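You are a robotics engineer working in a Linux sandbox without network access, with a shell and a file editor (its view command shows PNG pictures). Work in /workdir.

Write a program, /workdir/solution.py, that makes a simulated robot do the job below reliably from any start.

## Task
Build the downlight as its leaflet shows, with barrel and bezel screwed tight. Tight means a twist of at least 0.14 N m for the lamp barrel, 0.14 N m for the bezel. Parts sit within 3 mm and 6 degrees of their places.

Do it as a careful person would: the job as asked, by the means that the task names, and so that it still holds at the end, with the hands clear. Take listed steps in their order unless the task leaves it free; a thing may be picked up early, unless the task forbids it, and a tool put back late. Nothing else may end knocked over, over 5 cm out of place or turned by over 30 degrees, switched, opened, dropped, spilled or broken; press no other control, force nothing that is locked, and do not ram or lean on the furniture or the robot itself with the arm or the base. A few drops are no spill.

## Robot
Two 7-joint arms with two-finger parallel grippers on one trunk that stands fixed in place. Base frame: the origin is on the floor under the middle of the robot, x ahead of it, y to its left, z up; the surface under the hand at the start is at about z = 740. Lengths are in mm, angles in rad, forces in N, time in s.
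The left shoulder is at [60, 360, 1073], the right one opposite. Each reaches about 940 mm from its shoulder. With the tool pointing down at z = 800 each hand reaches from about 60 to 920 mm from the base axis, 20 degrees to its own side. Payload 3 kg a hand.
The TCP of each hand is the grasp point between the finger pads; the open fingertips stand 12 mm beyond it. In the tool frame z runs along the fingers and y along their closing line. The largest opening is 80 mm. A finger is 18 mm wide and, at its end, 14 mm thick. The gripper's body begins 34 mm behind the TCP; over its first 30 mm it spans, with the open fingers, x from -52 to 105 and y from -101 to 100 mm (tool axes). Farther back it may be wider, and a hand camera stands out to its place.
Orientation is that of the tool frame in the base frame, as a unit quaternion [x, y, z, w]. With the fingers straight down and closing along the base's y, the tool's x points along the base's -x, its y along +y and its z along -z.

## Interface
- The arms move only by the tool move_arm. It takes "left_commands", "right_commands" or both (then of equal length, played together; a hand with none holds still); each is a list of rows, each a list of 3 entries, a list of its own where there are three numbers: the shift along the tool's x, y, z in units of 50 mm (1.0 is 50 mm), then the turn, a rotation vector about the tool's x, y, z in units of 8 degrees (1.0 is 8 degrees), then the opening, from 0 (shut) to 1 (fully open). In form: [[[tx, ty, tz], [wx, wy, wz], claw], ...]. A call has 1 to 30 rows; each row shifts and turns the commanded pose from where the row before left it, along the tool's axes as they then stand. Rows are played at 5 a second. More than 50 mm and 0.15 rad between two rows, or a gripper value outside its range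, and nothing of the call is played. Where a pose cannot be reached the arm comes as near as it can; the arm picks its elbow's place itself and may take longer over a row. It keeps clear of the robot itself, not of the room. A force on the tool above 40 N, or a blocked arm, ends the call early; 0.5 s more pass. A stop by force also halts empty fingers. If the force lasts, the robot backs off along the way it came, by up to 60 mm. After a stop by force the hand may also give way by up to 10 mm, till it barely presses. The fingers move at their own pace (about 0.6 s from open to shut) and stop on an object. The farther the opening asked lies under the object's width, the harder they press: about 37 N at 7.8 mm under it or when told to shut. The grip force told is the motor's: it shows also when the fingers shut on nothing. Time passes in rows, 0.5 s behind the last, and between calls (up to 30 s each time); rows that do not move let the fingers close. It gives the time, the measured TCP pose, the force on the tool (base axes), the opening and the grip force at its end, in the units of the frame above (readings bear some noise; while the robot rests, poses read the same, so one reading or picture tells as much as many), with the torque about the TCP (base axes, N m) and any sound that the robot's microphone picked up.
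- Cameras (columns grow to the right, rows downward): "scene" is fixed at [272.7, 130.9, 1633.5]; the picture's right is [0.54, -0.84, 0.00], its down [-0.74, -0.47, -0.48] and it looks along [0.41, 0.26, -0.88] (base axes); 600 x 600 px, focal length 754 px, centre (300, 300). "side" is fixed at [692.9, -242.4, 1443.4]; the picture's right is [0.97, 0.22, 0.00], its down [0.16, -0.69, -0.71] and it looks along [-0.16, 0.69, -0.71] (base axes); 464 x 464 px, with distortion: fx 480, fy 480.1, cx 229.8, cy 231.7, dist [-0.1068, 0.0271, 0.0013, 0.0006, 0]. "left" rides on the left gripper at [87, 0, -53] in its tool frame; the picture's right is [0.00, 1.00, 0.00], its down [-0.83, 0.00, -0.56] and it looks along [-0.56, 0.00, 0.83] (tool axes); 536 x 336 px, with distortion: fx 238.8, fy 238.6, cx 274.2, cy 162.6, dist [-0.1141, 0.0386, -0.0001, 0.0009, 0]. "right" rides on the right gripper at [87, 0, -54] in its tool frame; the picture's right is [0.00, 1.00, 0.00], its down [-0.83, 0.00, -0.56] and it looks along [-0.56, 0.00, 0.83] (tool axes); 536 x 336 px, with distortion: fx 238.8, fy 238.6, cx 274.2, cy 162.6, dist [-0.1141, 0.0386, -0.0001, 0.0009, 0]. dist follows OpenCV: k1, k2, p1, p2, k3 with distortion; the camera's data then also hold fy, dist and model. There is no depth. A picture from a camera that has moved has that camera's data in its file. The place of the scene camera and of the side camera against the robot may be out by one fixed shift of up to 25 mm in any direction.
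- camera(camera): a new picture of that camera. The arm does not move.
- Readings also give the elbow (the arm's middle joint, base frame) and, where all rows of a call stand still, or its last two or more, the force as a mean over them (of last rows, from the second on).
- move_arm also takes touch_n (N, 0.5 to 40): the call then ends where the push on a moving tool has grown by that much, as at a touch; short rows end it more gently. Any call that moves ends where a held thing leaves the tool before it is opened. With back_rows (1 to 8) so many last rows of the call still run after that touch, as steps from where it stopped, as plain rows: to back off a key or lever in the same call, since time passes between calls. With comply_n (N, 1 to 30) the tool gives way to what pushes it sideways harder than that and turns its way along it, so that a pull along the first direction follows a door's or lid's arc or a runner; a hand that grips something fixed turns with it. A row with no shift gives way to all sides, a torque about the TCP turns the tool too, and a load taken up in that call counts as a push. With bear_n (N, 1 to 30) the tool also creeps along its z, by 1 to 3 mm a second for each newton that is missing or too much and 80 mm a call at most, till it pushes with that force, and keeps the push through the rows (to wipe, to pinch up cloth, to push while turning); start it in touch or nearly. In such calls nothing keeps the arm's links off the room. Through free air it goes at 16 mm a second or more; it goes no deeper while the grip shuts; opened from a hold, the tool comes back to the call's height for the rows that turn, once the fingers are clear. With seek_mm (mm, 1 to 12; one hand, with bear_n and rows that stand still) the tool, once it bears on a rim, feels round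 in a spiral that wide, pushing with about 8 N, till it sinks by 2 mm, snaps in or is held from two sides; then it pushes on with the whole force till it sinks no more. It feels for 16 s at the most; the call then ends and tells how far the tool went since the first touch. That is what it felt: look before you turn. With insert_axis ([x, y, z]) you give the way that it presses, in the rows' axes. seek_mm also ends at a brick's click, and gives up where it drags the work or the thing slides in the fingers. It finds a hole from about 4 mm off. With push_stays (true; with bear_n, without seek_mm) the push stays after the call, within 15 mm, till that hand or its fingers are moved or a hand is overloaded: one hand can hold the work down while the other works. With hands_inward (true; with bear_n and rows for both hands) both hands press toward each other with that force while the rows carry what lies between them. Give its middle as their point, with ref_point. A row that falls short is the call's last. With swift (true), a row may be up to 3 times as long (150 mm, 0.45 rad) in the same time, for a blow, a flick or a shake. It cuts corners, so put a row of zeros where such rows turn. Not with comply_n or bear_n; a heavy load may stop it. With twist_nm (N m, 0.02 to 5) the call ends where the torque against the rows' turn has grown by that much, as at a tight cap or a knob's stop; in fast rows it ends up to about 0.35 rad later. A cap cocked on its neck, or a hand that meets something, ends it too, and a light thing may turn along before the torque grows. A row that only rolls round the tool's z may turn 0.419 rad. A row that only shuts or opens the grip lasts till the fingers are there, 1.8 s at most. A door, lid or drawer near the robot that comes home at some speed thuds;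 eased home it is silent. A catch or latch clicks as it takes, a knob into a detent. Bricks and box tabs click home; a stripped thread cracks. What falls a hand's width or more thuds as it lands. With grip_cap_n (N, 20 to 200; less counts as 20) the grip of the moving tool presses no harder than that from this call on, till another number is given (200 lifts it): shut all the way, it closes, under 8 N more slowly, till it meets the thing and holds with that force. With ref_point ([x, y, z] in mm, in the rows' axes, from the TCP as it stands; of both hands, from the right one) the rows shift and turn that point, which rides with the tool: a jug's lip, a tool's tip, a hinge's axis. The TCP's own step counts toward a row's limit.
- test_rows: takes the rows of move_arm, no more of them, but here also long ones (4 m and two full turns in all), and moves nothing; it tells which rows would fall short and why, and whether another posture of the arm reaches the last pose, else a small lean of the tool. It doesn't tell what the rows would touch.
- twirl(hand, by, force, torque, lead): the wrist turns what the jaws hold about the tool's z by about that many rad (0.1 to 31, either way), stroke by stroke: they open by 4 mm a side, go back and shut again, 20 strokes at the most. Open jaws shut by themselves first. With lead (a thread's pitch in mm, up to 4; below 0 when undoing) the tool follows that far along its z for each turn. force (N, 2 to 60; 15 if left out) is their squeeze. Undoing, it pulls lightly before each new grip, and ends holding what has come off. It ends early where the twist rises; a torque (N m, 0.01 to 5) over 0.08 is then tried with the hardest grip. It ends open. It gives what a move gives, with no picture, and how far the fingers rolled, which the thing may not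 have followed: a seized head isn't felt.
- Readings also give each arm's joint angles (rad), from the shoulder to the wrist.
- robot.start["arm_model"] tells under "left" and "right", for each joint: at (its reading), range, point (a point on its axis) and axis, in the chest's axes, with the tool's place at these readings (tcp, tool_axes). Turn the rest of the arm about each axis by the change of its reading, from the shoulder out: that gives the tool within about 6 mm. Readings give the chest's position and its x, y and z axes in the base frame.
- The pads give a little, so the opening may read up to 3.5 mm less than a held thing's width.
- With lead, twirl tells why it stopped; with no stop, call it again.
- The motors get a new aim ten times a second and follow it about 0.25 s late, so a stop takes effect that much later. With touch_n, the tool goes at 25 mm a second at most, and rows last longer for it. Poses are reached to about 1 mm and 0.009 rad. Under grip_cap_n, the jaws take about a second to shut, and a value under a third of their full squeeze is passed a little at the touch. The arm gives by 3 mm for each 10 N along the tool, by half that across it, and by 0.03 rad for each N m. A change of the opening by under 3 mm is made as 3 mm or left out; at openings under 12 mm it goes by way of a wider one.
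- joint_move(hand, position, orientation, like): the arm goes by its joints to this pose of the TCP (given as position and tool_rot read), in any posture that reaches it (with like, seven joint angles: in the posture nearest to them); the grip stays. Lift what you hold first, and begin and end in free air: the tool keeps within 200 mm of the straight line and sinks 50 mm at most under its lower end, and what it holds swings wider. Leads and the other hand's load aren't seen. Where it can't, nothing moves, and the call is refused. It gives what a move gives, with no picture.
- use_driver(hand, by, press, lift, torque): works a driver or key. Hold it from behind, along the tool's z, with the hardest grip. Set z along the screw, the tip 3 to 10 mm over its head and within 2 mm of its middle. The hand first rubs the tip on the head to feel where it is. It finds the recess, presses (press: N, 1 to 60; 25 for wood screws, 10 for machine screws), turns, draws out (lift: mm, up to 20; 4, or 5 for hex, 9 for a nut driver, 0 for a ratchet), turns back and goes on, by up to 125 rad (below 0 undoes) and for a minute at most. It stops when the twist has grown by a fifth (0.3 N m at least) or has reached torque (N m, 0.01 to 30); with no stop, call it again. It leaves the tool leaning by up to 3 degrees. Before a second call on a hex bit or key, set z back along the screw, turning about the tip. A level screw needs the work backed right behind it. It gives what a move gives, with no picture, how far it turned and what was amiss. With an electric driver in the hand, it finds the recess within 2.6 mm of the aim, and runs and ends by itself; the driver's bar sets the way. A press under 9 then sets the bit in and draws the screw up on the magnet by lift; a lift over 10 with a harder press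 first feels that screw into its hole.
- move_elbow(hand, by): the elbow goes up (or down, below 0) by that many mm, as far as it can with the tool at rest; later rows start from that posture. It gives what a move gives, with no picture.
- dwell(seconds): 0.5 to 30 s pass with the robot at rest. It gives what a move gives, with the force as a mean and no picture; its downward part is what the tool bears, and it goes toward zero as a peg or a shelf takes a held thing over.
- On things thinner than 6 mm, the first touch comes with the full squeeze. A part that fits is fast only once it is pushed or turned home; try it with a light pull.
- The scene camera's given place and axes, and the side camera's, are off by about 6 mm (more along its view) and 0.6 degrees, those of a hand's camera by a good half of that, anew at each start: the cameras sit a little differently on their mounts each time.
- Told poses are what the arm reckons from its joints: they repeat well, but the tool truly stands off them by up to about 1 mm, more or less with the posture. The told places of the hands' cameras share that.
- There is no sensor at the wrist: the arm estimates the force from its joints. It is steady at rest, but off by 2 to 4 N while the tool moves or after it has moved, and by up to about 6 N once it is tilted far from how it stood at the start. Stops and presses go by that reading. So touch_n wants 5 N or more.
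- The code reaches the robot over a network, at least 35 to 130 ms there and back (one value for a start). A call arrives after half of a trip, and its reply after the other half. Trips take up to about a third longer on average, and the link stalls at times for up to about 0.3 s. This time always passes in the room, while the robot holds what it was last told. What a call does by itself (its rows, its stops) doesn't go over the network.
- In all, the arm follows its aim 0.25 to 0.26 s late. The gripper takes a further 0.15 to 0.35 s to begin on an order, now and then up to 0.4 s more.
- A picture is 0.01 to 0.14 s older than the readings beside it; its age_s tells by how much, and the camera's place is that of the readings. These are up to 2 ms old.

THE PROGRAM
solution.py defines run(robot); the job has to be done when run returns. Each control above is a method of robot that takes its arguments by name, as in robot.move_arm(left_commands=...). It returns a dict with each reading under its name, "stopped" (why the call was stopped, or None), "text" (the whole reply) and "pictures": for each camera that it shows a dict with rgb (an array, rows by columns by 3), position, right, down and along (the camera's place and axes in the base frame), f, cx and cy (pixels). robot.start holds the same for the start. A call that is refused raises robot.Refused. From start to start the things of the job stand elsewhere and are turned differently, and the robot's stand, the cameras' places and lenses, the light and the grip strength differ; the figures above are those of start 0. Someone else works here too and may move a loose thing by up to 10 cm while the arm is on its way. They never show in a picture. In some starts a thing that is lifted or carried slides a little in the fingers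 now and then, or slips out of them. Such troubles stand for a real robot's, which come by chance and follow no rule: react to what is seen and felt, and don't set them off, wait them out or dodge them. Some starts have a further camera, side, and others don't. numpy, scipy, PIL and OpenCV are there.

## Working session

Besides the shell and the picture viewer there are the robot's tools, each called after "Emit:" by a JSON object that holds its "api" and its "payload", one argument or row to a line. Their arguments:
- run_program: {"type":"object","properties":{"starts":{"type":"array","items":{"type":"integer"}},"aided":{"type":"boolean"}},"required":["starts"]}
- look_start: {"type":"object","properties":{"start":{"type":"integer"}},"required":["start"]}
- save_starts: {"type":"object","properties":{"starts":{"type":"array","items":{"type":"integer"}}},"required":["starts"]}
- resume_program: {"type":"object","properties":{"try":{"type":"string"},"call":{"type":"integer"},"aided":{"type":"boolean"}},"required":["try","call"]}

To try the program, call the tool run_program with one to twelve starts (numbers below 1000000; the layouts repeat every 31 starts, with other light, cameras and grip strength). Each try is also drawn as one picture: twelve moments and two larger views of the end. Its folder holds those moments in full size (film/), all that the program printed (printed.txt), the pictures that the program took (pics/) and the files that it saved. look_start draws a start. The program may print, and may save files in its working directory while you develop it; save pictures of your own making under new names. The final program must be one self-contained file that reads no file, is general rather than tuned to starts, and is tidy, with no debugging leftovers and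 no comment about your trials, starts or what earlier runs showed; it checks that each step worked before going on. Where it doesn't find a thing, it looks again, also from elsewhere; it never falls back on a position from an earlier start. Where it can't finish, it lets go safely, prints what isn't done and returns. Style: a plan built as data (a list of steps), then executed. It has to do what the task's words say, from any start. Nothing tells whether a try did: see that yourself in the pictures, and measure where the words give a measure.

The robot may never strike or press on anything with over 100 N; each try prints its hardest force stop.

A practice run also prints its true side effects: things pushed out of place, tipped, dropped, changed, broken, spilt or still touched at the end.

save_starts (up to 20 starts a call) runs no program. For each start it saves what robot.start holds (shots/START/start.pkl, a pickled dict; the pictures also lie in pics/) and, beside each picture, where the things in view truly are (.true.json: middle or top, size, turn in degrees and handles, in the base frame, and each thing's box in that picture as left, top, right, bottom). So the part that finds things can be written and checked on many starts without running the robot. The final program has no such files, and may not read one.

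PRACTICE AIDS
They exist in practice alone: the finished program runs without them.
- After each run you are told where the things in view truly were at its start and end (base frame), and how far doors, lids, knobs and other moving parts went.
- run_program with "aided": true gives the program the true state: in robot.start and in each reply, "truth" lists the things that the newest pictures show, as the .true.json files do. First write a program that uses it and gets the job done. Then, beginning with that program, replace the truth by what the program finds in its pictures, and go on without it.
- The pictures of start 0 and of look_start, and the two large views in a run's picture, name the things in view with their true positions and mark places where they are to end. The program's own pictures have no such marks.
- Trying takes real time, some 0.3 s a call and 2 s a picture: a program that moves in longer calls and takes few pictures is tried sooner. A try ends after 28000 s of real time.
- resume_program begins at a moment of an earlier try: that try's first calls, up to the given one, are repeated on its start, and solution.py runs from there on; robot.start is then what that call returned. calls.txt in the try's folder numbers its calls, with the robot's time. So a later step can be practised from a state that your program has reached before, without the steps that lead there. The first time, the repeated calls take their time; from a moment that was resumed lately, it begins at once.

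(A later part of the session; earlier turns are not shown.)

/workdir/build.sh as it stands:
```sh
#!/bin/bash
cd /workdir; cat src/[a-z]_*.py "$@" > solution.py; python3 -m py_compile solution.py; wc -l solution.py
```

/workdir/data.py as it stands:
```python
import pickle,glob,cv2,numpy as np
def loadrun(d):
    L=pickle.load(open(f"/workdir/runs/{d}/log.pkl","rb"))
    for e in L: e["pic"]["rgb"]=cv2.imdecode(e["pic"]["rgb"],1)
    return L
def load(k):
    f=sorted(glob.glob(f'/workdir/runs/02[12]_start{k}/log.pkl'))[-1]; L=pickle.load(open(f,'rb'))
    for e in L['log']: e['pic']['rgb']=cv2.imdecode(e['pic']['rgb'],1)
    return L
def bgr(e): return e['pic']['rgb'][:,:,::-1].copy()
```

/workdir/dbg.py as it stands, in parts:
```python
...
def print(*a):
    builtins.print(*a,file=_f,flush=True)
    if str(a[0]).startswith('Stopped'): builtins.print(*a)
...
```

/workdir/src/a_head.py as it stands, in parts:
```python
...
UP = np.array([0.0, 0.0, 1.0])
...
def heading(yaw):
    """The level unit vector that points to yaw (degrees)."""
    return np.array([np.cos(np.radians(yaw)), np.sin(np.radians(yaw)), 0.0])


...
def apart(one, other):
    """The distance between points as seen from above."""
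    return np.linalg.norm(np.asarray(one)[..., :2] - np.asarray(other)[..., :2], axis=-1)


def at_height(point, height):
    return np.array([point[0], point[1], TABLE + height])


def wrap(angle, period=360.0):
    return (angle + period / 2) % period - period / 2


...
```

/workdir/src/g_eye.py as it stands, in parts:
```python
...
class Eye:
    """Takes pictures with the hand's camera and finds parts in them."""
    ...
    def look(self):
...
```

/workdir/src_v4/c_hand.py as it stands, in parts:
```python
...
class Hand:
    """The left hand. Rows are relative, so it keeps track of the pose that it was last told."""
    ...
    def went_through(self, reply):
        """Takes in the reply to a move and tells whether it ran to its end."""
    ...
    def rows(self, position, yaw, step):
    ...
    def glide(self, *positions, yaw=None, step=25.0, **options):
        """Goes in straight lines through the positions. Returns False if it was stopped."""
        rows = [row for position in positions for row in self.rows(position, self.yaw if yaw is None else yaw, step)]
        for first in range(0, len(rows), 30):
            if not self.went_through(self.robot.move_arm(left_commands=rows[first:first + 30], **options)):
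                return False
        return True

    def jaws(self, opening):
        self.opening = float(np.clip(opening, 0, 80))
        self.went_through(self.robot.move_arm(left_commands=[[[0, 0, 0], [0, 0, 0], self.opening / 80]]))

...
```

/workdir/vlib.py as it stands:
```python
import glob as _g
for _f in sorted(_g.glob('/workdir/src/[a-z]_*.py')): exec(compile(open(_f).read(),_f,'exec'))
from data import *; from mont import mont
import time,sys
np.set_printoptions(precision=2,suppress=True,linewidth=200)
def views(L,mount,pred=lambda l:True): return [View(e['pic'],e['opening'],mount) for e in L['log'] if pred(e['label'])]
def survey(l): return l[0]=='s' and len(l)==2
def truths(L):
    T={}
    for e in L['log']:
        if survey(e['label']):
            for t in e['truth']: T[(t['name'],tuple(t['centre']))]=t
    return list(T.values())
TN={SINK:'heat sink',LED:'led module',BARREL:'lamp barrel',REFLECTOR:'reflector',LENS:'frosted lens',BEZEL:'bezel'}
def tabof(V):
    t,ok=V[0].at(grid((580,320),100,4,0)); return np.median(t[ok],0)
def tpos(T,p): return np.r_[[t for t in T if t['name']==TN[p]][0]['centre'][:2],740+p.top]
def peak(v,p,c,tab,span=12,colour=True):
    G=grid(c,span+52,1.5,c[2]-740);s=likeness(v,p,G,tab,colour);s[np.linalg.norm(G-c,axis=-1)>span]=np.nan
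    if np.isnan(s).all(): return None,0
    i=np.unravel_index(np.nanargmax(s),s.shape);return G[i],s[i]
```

View /workdir/pics/a.png

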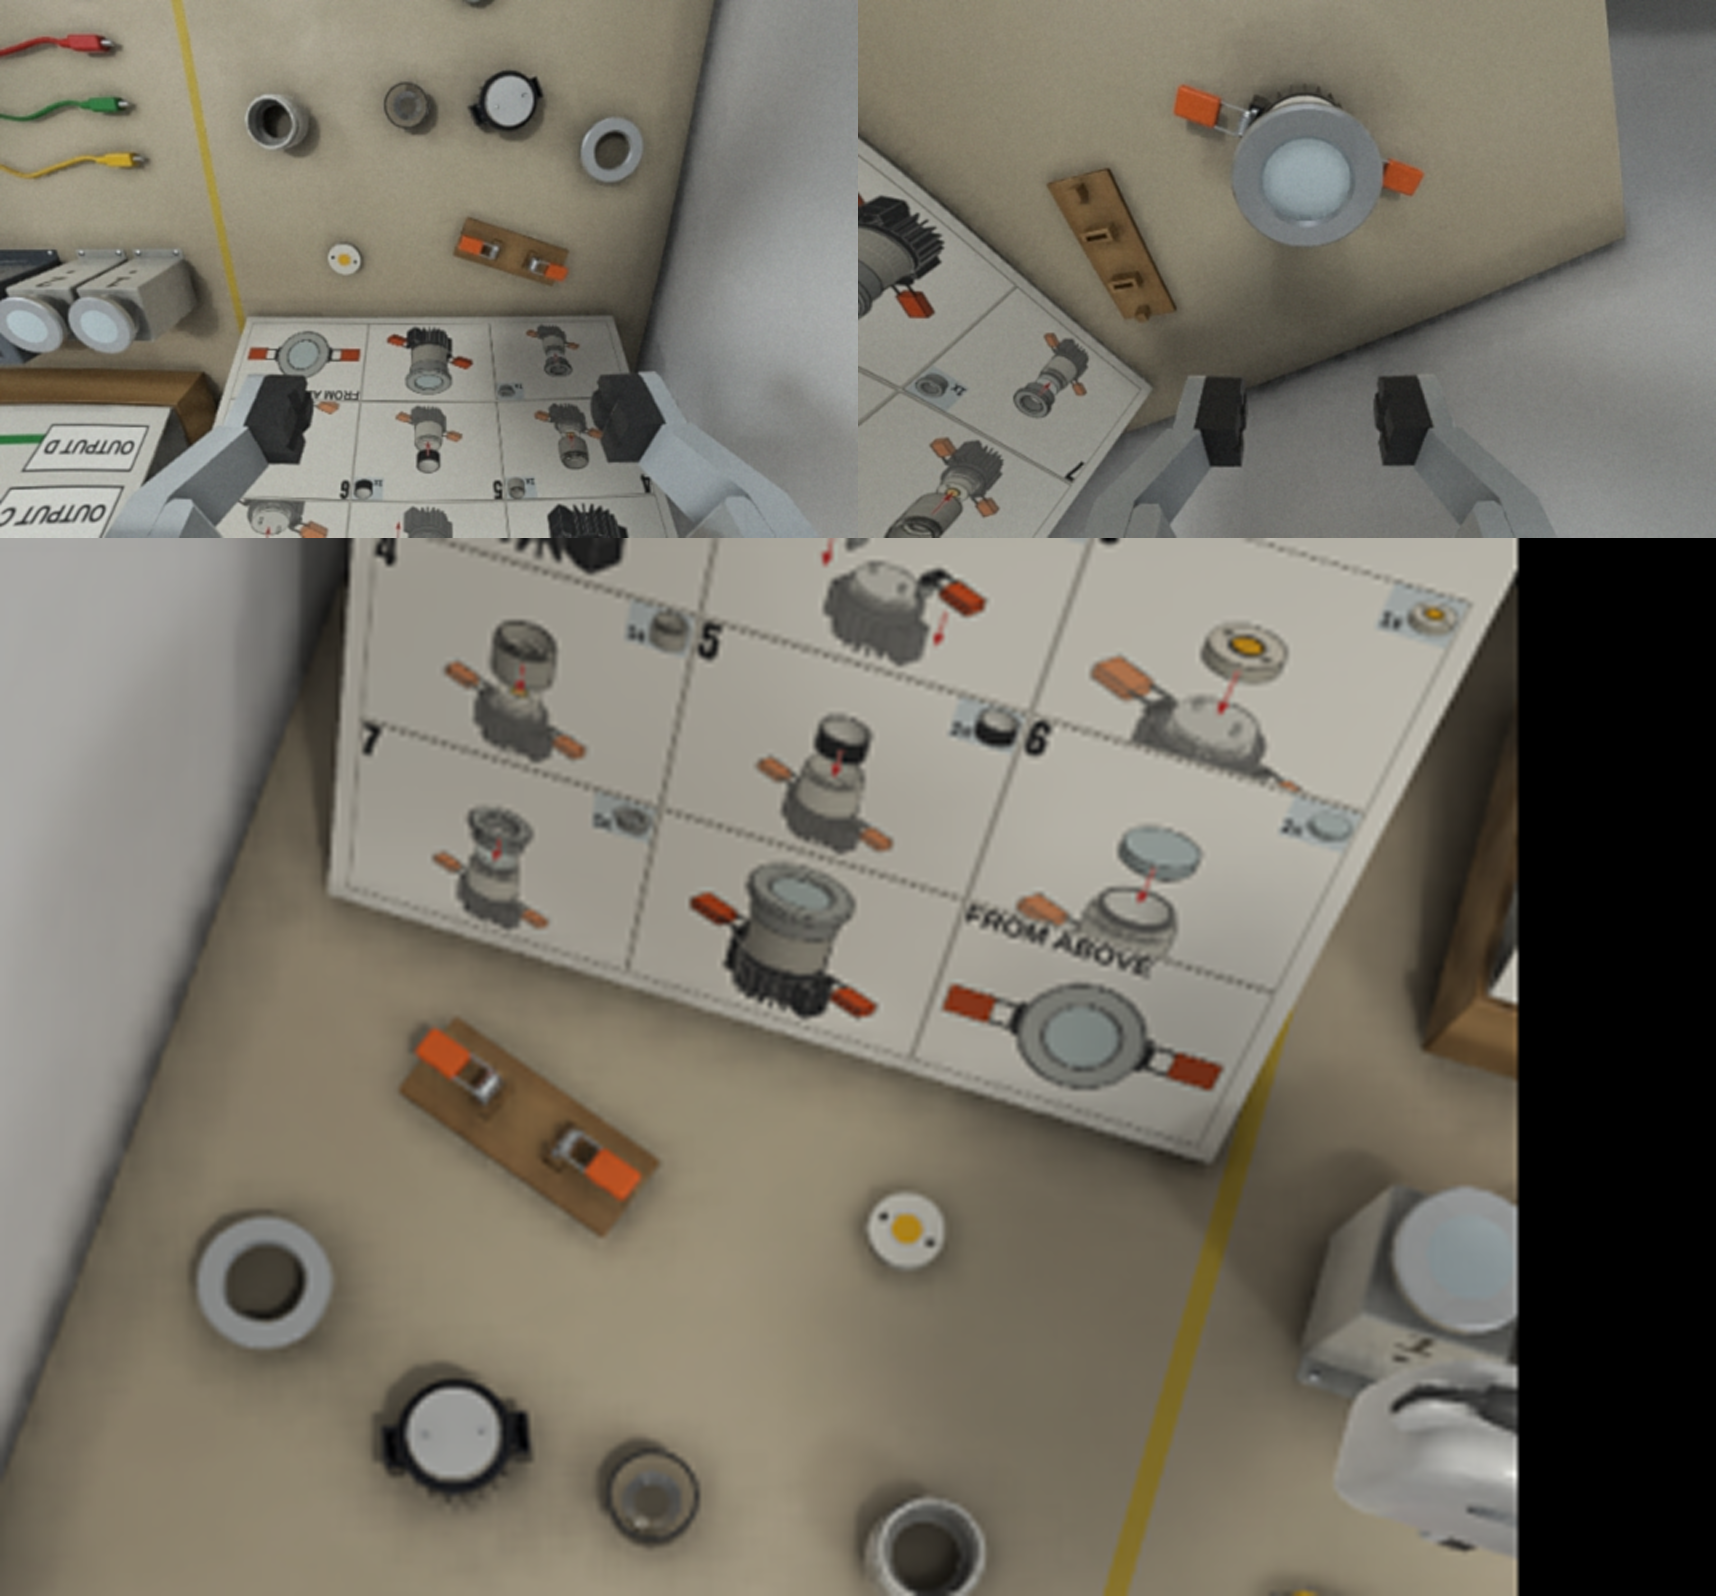

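```bash
cd /workdir && grep -B8 '== set the LED' runs/037_start18/out.txt | grep pic | cut -c1-150; cat > exp_push.py <<'EOF'


def run(robot):
    hand = Hand(robot)
    hand.opening = hand.width
    eye = Eye(hand)

    def truth():
        eye.look()
        T = _log[-1]["truth"]
        builtins.print([(t["name"], t["centre"], t["yaw"], t["tilt"], t["foot_top_z"]) for t in T if t["name"] in ("heat sink", "spring clip")])
        return {t["name"]: t for t in T}

    sink = truth()["heat sink"]
    yaw = wrap(sink["yaw"], 180)
    hand.jaws(0)
    spot = at_height(np.array(sink["centre"]) - 35.5 * heading(yaw), 31 + 13)
    hand.glide(spot + 70 * UP, yaw=yaw)
    hand.glide(spot + 6 * UP)
    lag = hand.position - hand.aim
    for down in np.arange(-3, 10, 1.0):
        r = robot.move_arm(left_commands=hand.rows(spot - lag - down * UP, hand.yaw, 4))
        hand.went_through(r)
        builtins.print(down, hand.position - spot, hand.force, [l for l in r["text"].split("\n") if "sound" in l or "click" in l])
        if hand.force[2] > 30:
            break
    hand.glide(spot + 20 * UP, step=4)
    hand.glide(at_height(sink["centre"], 130))
    truth()
EOF
./build.sh exp_push.py dbg.py
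```

```text
     pic 29 call 178 ('sink', 597, 362, 763, -31, 0) ('clip', 637, 338, 762, -32, 5) ('clip', 558, 387, 762, 149, 4)
     pic 30 call 180 ('sink', 597, 362, 763, -31, 0) ('clip', 637, 338, 762, -32, 5) ('clip', 558, 387, 762, 149, 4)
1651 solution.py
```

Emit:
{"api": "resume_program", "payload": {
  "try": "037_start18",
  "call": 180,
  "aided": true
}}

```text
start 18: the program ran to its end; ended at 211 s after 20 calls; force stops 0; side effects: none; picture: runs/039_start18/film.png
truly, at the start (base frame, mm): heat sink middle [598.0, 358.0, 763.0], turned -65.0 degrees; led module middle [753.0, 199.0, 744.0], turned 77.0 degrees; spring clip middle [736.0, 339.0, 754.0], turned -108.0 degrees; spring clip middle [760.0, 411.0, 754.0], turned 72.0 degrees; reflector middle [602.0, 270.0, 750.0], turned -88.0 degrees; frosted lens middle [496.0, 328.0, 746.0], turned 35.0 degrees; lamp barrel middle [613.0, 150.0, 757.0], turned 66.0 degrees; bezel middle [640.0, 460.0, 750.0], turned -162.0 degrees; yellow plug middle [644.0, -22.0, 746.0], turned 90.0 degrees; green plug middle [592.0, -22.0, 746.0], turned 90.0 degrees; red plug middle [540.0, -22.0, 746.0], turned 90.0 degrees; blue plug middle [488.0, -22.0, 746.0], turned 90.0 degrees; wiring chart middle [1007.0, -215.0, 933.0], turned -90.0 degrees
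truly, at the end (base frame, mm): heat sink middle [597.0, 363.0, 763.0], turned -31.0 degrees; led module middle [753.0, 199.0, 744.0], turned 77.0 degrees; spring clip middle [637.0, 338.0, 762.0], turned -31.0 degrees; spring clip middle [558.0, 387.0, 762.0], turned 149.0 degrees; reflector middle [602.0, 270.0, 750.0], turned -88.0 degrees; frosted lens middle [496.0, 328.0, 746.0], turned 35.0 degrees; lamp barrel middle [613.0, 150.0, 757.0], turned 66.0 degrees; bezel middle [640.0, 460.0, 750.0], turned -162.0 degrees; clip holder middle [747.0, 375.0, 748.0], turned -109.0 degrees; downlight leaflet middle [921.0, 288.0, 873.0], turned -90.0 degrees; green plug middle [592.0, -22.0, 746.0], turned 90.0 degrees; yellow plug middle [644.0, -22.0, 746.0], turned 90.0 degrees; red plug middle [540.0, -22.0, 746.0], turned 90.0 degrees; blue plug middle [488.0, -22.0, 746.0], turned 90.0 degrees
[('heat sink', [597.0, 362.0, 763.0], -31.0, 0, [740.0, 786.0]), ('spring clip', [637.0, 338.0, 762.0], -32.0, 5, [751.0, 773.0]), ('spring clip', [558.0, 387.0, 762.0], 149.0, 4, [751.0, 772.0])]
-3.0 [-1.07  0.12  3.4 ] [-1.   0.   0.2] []
-2.0 [-0.27 -0.08  1.8 ] [-0.8  1.1  1.3] []
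-1.0 [-0.17  0.12  0.9 ] [-0.8  1.4  1.6] []
0.0 [-0.07  0.02  0.4 ] [0.1 1.3 2.7] []
1.0 [-0.17 -0.38  0.3 ] [0.  1.2 3.9] []
2.0 [ 0.33 -0.68  0.2 ] [0.1 0.7 5.3] []
3.0 [ 0.63 -0.58 -0.1 ] [0.5 1.8 6.4] []
4.0 [ 0.53 -0.48 -0.1 ] [-0.2  0.1  8.4] []
5.0 [ 0.63 -0.48 -0.2 ] [-1.3 -0.1 11.3] []
6.0 [ 0.63 -0.48 -0.2 ] [-2.5 -0.2 14.4] []
7.0 [ 0.73 -0.48 -0.2 ] [-2.9 -0.1 15.9] []
8.0 [ 0.83 -0.48 -0.2 ] [-3.5  0.1 17.7] []
9.0 [ 0.93 -0.48 -0.2 ] [-4.7  0.1 20.5] []
[('heat sink', [597.0, 363.0, 763.0], -31.0, 0, [740.0, 786.0]), ('spring clip', [637.0, 338.0, 762.0], -31.0, 5, [751.0, 773.0]), ('spring clip', [558.0, 387.0, 762.0], 149.0, 4, [751.0, 772.0])]
```

```bash
cd /workdir && cat > t57.py <<'EOF'
from vlib import *
import glob,collections
for d in sorted(glob.glob('runs/'+sys.argv[1])):
    try: L=loadrun(d[5:])
    except Exception: continue
    Ts=[l['truth'] for l in L[-3:] if l['truth']]
    if not Ts or not any(t['name']=='bezel' and t['centre'][2]>805 for t in Ts[-1]): continue
    T=Ts[-1]; s=[t for t in T if t['name']=='heat sink'][0]
    out=[]
    for t in T:
        if t['name']=='spring clip': out.append(f"clip t{t['tilt']} y{wrap(t['yaw']-s['yaw'],180):+.0f} r{apart(t['centre'],s['centre']):.1f} z{t['foot_top_z']}")
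        elif t['name']=='led module': out.append(f"LED t{t['tilt']} y{wrap(t['yaw']-s['yaw'],180):+.0f} d{apart(t['centre'],s['centre']):.1f}")
        elif t['name'] in TN.values() and t is not s: out.append(f"{t['name'][-4:]} t{t['tilt']} d{apart(t['centre'],s['centre']):.1f}")
    print(d[5:],' | '.join(sorted(out)))
EOF
python3 t57.py '0[23]*'
```

```text
023_start2 LED t0 y+0 d1.0 | clip t16 y+78 r53.3 z[729.0, 758.0] | clip t4 y+0 r46.3 z[751.0, 772.0] | ctor t0 d1.0 | ezel t0 d3.2 | lens t0 d1.4 | rrel t0 d0.0
025_start2 LED t0 y-2 d0.0 | clip t4 y+0 r46.3 z[751.0, 772.0] | clip t4 y+0 r46.6 z[751.0, 772.0] | ctor t0 d0.0 | ezel t0 d0.0 | lens t0 d1.0 | rrel t0 d0.0
026_start0 LED t0 y-2 d0.0 | clip t4 y+0 r46.4 z[751.0, 772.0] | clip t4 y+0 r46.5 z[751.0, 772.0] | ctor t0 d1.0 | ezel t0 d0.0 | lens t0 d1.0 | rrel t0 d0.0
026_start5 LED t0 y-1 d0.0 | clip t4 y+0 r45.5 z[751.0, 772.0] | clip t4 y+0 r46.9 z[751.0, 772.0] | ctor t0 d0.0 | ezel t0 d0.0 | lens t0 d1.0 | rrel t0 d0.0
026_start6 LED t0 y-2 d0.0 | clip t4 y+0 r46.1 z[751.0, 772.0] | clip t4 y+0 r47.0 z[751.0, 772.0] | ctor t0 d0.0 | ezel t0 d0.0 | lens t0 d1.0 | rrel t0 d0.0
027_start10 LED t0 y-3 d0.0 | clip t4 y+0 r46.0 z[751.0, 772.0] | clip t4 y+0 r46.8 z[751.0, 772.0] | ctor t0 d0.0 | ezel t0 d0.0 | lens t0 d1.0 | rrel t0 d0.0
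027_start11 LED t0 y-1 d0.0 | clip t4 y+0 r46.2 z[751.0, 772.0] | clip t4 y+0 r46.2 z[751.0, 772.0] | ctor t0 d0.0 | ezel t0 d0.0 | lens t0 d0.0 | rrel t0 d0.0
027_start12 LED t0 y-2 d1.0 | clip t4 y+0 r46.3 z[751.0, 772.0] | clip t4 y+0 r46.3 z[751.0, 772.0] | ctor t0 d0.0 | ezel t0 d0.0 | lens t0 d1.4 | rrel t0 d0.0
027_start4 LED t0 y+0 d1.0 | clip t4 y+0 r46.6 z[751.0, 772.0] | clip t4 y+0 r46.8 z[751.0, 772.0] | ctor t0 d0.0 | ezel t0 d0.0 | lens t0 d0.0 | rrel t0 d0.0
027_start7 LED t0 y-1 d1.0 | clip t4 y+0 r46.2 z[751.0, 772.0] | clip t4 y+0 r46.8 z[751.0, 772.0] | ctor t0 d1.0 | ezel t0 d0.0 | lens t0 d1.4 | rrel t0 d0.0
030_start13 LED t0 y+0 d0.0 | clip t4 y+0 r46.8 z[751.0, 772.0] | clip t4 y+0 r46.8 z[751.0, 772.0] | ctor t0 d0.0 | ezel t0 d0.0 | lens t0 d0.0 | rrel t0 d0.0
030_start15 LED t0 y-1 d0.0 | clip t4 y+0 r46.3 z[751.0, 772.0] | clip t4 y+0 r46.3 z[751.0, 772.0] | ctor t0 d0.0 | ezel t0 d0.0 | lens t0 d0.0 | rrel t0 d0.0
030_start9 LED t0 y-1 d1.0 | clip t4 y+0 r46.6 z[751.0, 772.0] | clip t4 y+0 r46.6 z[751.0, 772.0] | ctor t0 d1.0 | ezel t0 d0.0 | lens t0 d1.4 | rrel t0 d0.0
031_start14 LED t0 y-1 d0.0 | clip t4 y+0 r46.6 z[751.0, 772.0] | clip t4 y+0 r46.6 z[751.0, 772.0] | ctor t0 d0.0 | ezel t0 d0.0 | lens t0 d1.0 | rrel t0 d0.0
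031_start21 LED t0 y+0 d0.0 | clip t4 y+0 r46.6 z[751.0, 772.0] | clip t4 y+0 r47.2 z[751.0, 772.0] | ctor t0 d0.0 | ezel t0 d0.0 | lens t0 d1.0 | rrel t0 d0.0
037_start1 LED t0 y-2 d0.0 | clip t4 y+0 r46.2 z[751.0, 772.0] | clip t4 y+0 r46.2 z[751.0, 772.0] | ctor t0 d1.0 | ezel t0 d0.0 | lens t0 d0.0 | rrel t0 d0.0
037_start16 LED t0 y-1 d0.0 | clip t4 y+0 r46.1 z[751.0, 772.0] | clip t4 y+0 r46.6 z[751.0, 772.0] | ctor t0 d0.0 | ezel t0 d0.0 | lens t0 d1.0 | rrel t0 d0.0
037_start17 LED t0 y-1 d1.0 | clip t4 y+0 r46.1 z[751.0, 772.0] | clip t4 y+0 r46.5 z[751.0, 772.0] | ctor t0 d1.4 | ezel t0 d0.0 | lens t0 d2.0 | rrel t0 d0.0
037_start18 LED t0 y-1 d1.0 | clip t4 y+0 r46.1 z[751.0, 772.0] | clip t4 y+0 r46.9 z[751.0, 772.0] | ctor t0 d1.0 | ezel t0 d0.0 | lens t0 d0.0 | rrel t0 d0.0
037_start19 LED t0 y-2 d0.0 | clip t4 y+0 r46.0 z[751.0, 772.0] | clip t4 y+0 r47.0 z[751.0, 772.0] | ctor t0 d0.0 | ezel t0 d0.0 | lens t0 d1.0 | rrel t0 d0.0
037_start20 LED t0 y-1 d1.4 | clip t4 y+0 r45.9 z[751.0, 772.0] | clip t4 y+0 r46.8 z[751.0, 772.0] | ctor t0 d1.0 | ezel t0 d0.0 | lens t0 d1.4 | rrel t0 d0.0
037_start22 LED t0 y-1 d1.0 | clip t4 y+0 r46.6 z[751.0, 772.0] | clip t4 y+0 r46.6 z[751.0, 772.0] | ctor t0 d1.0 | ezel t0 d0.0 | lens t0 d1.4 | rrel t0 d0.0
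037_start23 LED t0 y+0 d0.0 | clip t4 y+0 r46.6 z[751.0, 772.0] | clip t4 y+0 r46.9 z[751.0, 772.0] | ctor t0 d1.0 | ezel t0 d0.0 | lens t0 d0.0 | rrel t0 d0.0
038_start17 LED t0 y+1 d1.0 | clip t4 y+0 r46.5 z[751.0, 772.0] | clip t4 y+0 r46.5 z[751.0, 772.0] | ctor t0 d0.0 | ezel t0 d0.0 | lens t0 d1.0 | rrel t0 d0.0
```

```bash
cd /workdir && for f in runs/0[123]*/out.txt; do awk -v f=$f '/^==/{s=$0} /^LOST.*(not where|not between|in the way)/{print substr(f,6,12), s, "|", $0}' $f; done | grep -v flip | cut -c1-130
```

```text
026_start0/o == put the reflector in | LOST the reflector is not where it was
027_start11/ == set the barrel on | LOST the barrel is not where it was
027_start9/o == calibrate the hand's camera | LOST the heat sink is not where it was
029_start4/o == put the first clip in | LOST the first clip is not where it was
030_start14/ == set the bezel on | LOST the bezel is not where it was
030_start14/ == set the bezel on | LOST the bezel is not where it was
030_start14/ == set the bezel on | LOST the bezel is not where it was
030_start14/ == set the bezel on | LOST the bezel is not where it was
030_start14/ == set the bezel on | LOST the bezel is not where it was
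030_start14/ == set the bezel on | LOST the bezel is not where it was
030_start14/ == set the bezel on | LOST the bezel is not where it was
030_start14/ == set the bezel on | LOST the bezel is not where it was
030_start15/ == put the second clip in | LOST something is in the way to the second clip
030_start17/ == set the LED module on its pins | LOST the LED module is not where it was
030_start9/o == give the heat sink room | LOST the heat sink is not where it should be
034_start26/ == calibrate the hand's camera | LOST the heat sink is not where it was
036_start27/ == calibrate the hand's camera | LOST the heat sink is not where it was
036_start28/ == calibrate the hand's camera | LOST the heat sink is not where it was
037_start16/ == set the LED module on its pins | LOST something is in the way to the LED module
037_start17/ == set the LED module on its pins | LOST the LED module is not where it was
037_start22/ == set the barrel on | LOST the barrel is not where it was
```

```bash
cd /workdir && ls && cat build.sh && wc -l src/*.py && cat dbg.py
```

```text
__pycache__
build.sh
cal.pkl
cal028.pkl
cal2.npy
calls.py
chg.py
clips.sh
data.py
dbg.py
dbg_collect.py
e1.py
e2.py
e3.py
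e4.py
e5.py
e6.py
ed.py
exp_drop.py
exp_flip.py
exp_over.py
exp_push.py
exp_rev.py
exp_side.py
flipdata.py
lay.py
lg.sh
lib0.py
mont.py
obs.pkl
pics
replay.py
runs
shots
show.py
sights.py
slips.py
sm.sh
sm2.sh
solution.py
src
src_v1
src_v2
src_v3
src_v4
start0
t1.py
t10.py
t11.py
t12.py
t13.py
t14.py
t15.py
t16.py
t17.py
t18.py
t19.py
t2.py
t20.py
t21.py
t22.py
t23.py
t24.py
t25.py
t26.py
t27.py
t28.py
t29.py
t3.py
t30.py
t31.py
t32.py
t33.py
t34.py
t35.py
t36.py
t37.py
t38.py
t39.py
t4.py
t40.py
t41.py
t42.py
t43.py
t44.py
t45.py
t46.py
t47.py
t48.py
t49.py
t5.py
t50.py
t51.py
t52.py
t53.py
t54.py
t55.py
t56.py
t57.py
t6.py
t7.py
t8.py
t9.py
vis0.py
vlib.py
#!/bin/bash
cd /workdir; cat src/[a-z]_*.py "$@" > solution.py; python3 -m py_compile solution.py; wc -l solution.py
  146 src/a_head.py
   83 src/b_arm.py
   87 src/c_hand.py
  152 src/d_room.py
   49 src/e_view.py
  214 src/f_find.py
  120 src/g_eye.py
  231 src/h_scout.py
  513 src/i_job.py
 1595 total


import pickle, time, builtins, traceback
_f=open("out.txt","w"); _log=[]; _calls=[]; _n=[0]
np.set_printoptions(suppress=True,precision=2,linewidth=220,legacy='1.25')
def print(*a):
    builtins.print(*a,file=_f,flush=True)
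    if str(a[0]).startswith('Stopped'): builtins.print(*a)
class _Spy:
    def __init__(s,r): s._r=r; s.start=r.start; s.Refused=r.Refused; s.last={}
    def __getattr__(s,name):
        def call(**k):
            r=getattr(s._r,name)(**k); _n[0]+=1
            if r.get('stopped'): print('      STOP',name,r['stopped'],r['text'][:160].replace('\n',' '))
            if 'left_position' in r: s.last=r
            _calls.append((name,k,{a:b for a,b in r.items() if a not in('pictures','truth','text')}))
            if name=='camera':
                p=dict(r['pictures'][k['camera']]); p['rgb']=cv2.imencode('.png',p['rgb'])[1]
                _log.append(dict(call=_n[0],pic=p,truth=r.get('truth'),pos=s.last.get('left_position'),rot=s.last.get('left_tool_rot'),opening=s.last.get('left_gripper_width')))
                print('     pic',len(_log)-1,'call',_n[0],*[(t['name'].split()[-1],*map(int,t['centre']),int(t['yaw']),t['tilt']) for t in r.get('truth') or [] if t['name']=='heat sink' or (t['name']=='spring clip' and t['tilt']>1) or (t['centre'][2]>(757 if 'clip' in t['name'] else 764.5) and t['name'].split()[-1] in('clip','module','barrel','reflector','lens','bezel'))])
            return r
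        return call
_run=run
def run(robot):
    try: _run(_Spy(robot))
    except Exception: print('Stopped CRASH',traceback.format_exc())
    pickle.dump(_log,open('log.pkl','wb')); pickle.dump(({a:b for a,b in robot.start.items() if a!='pictures'},_calls),open('calls.pkl','wb'))
```

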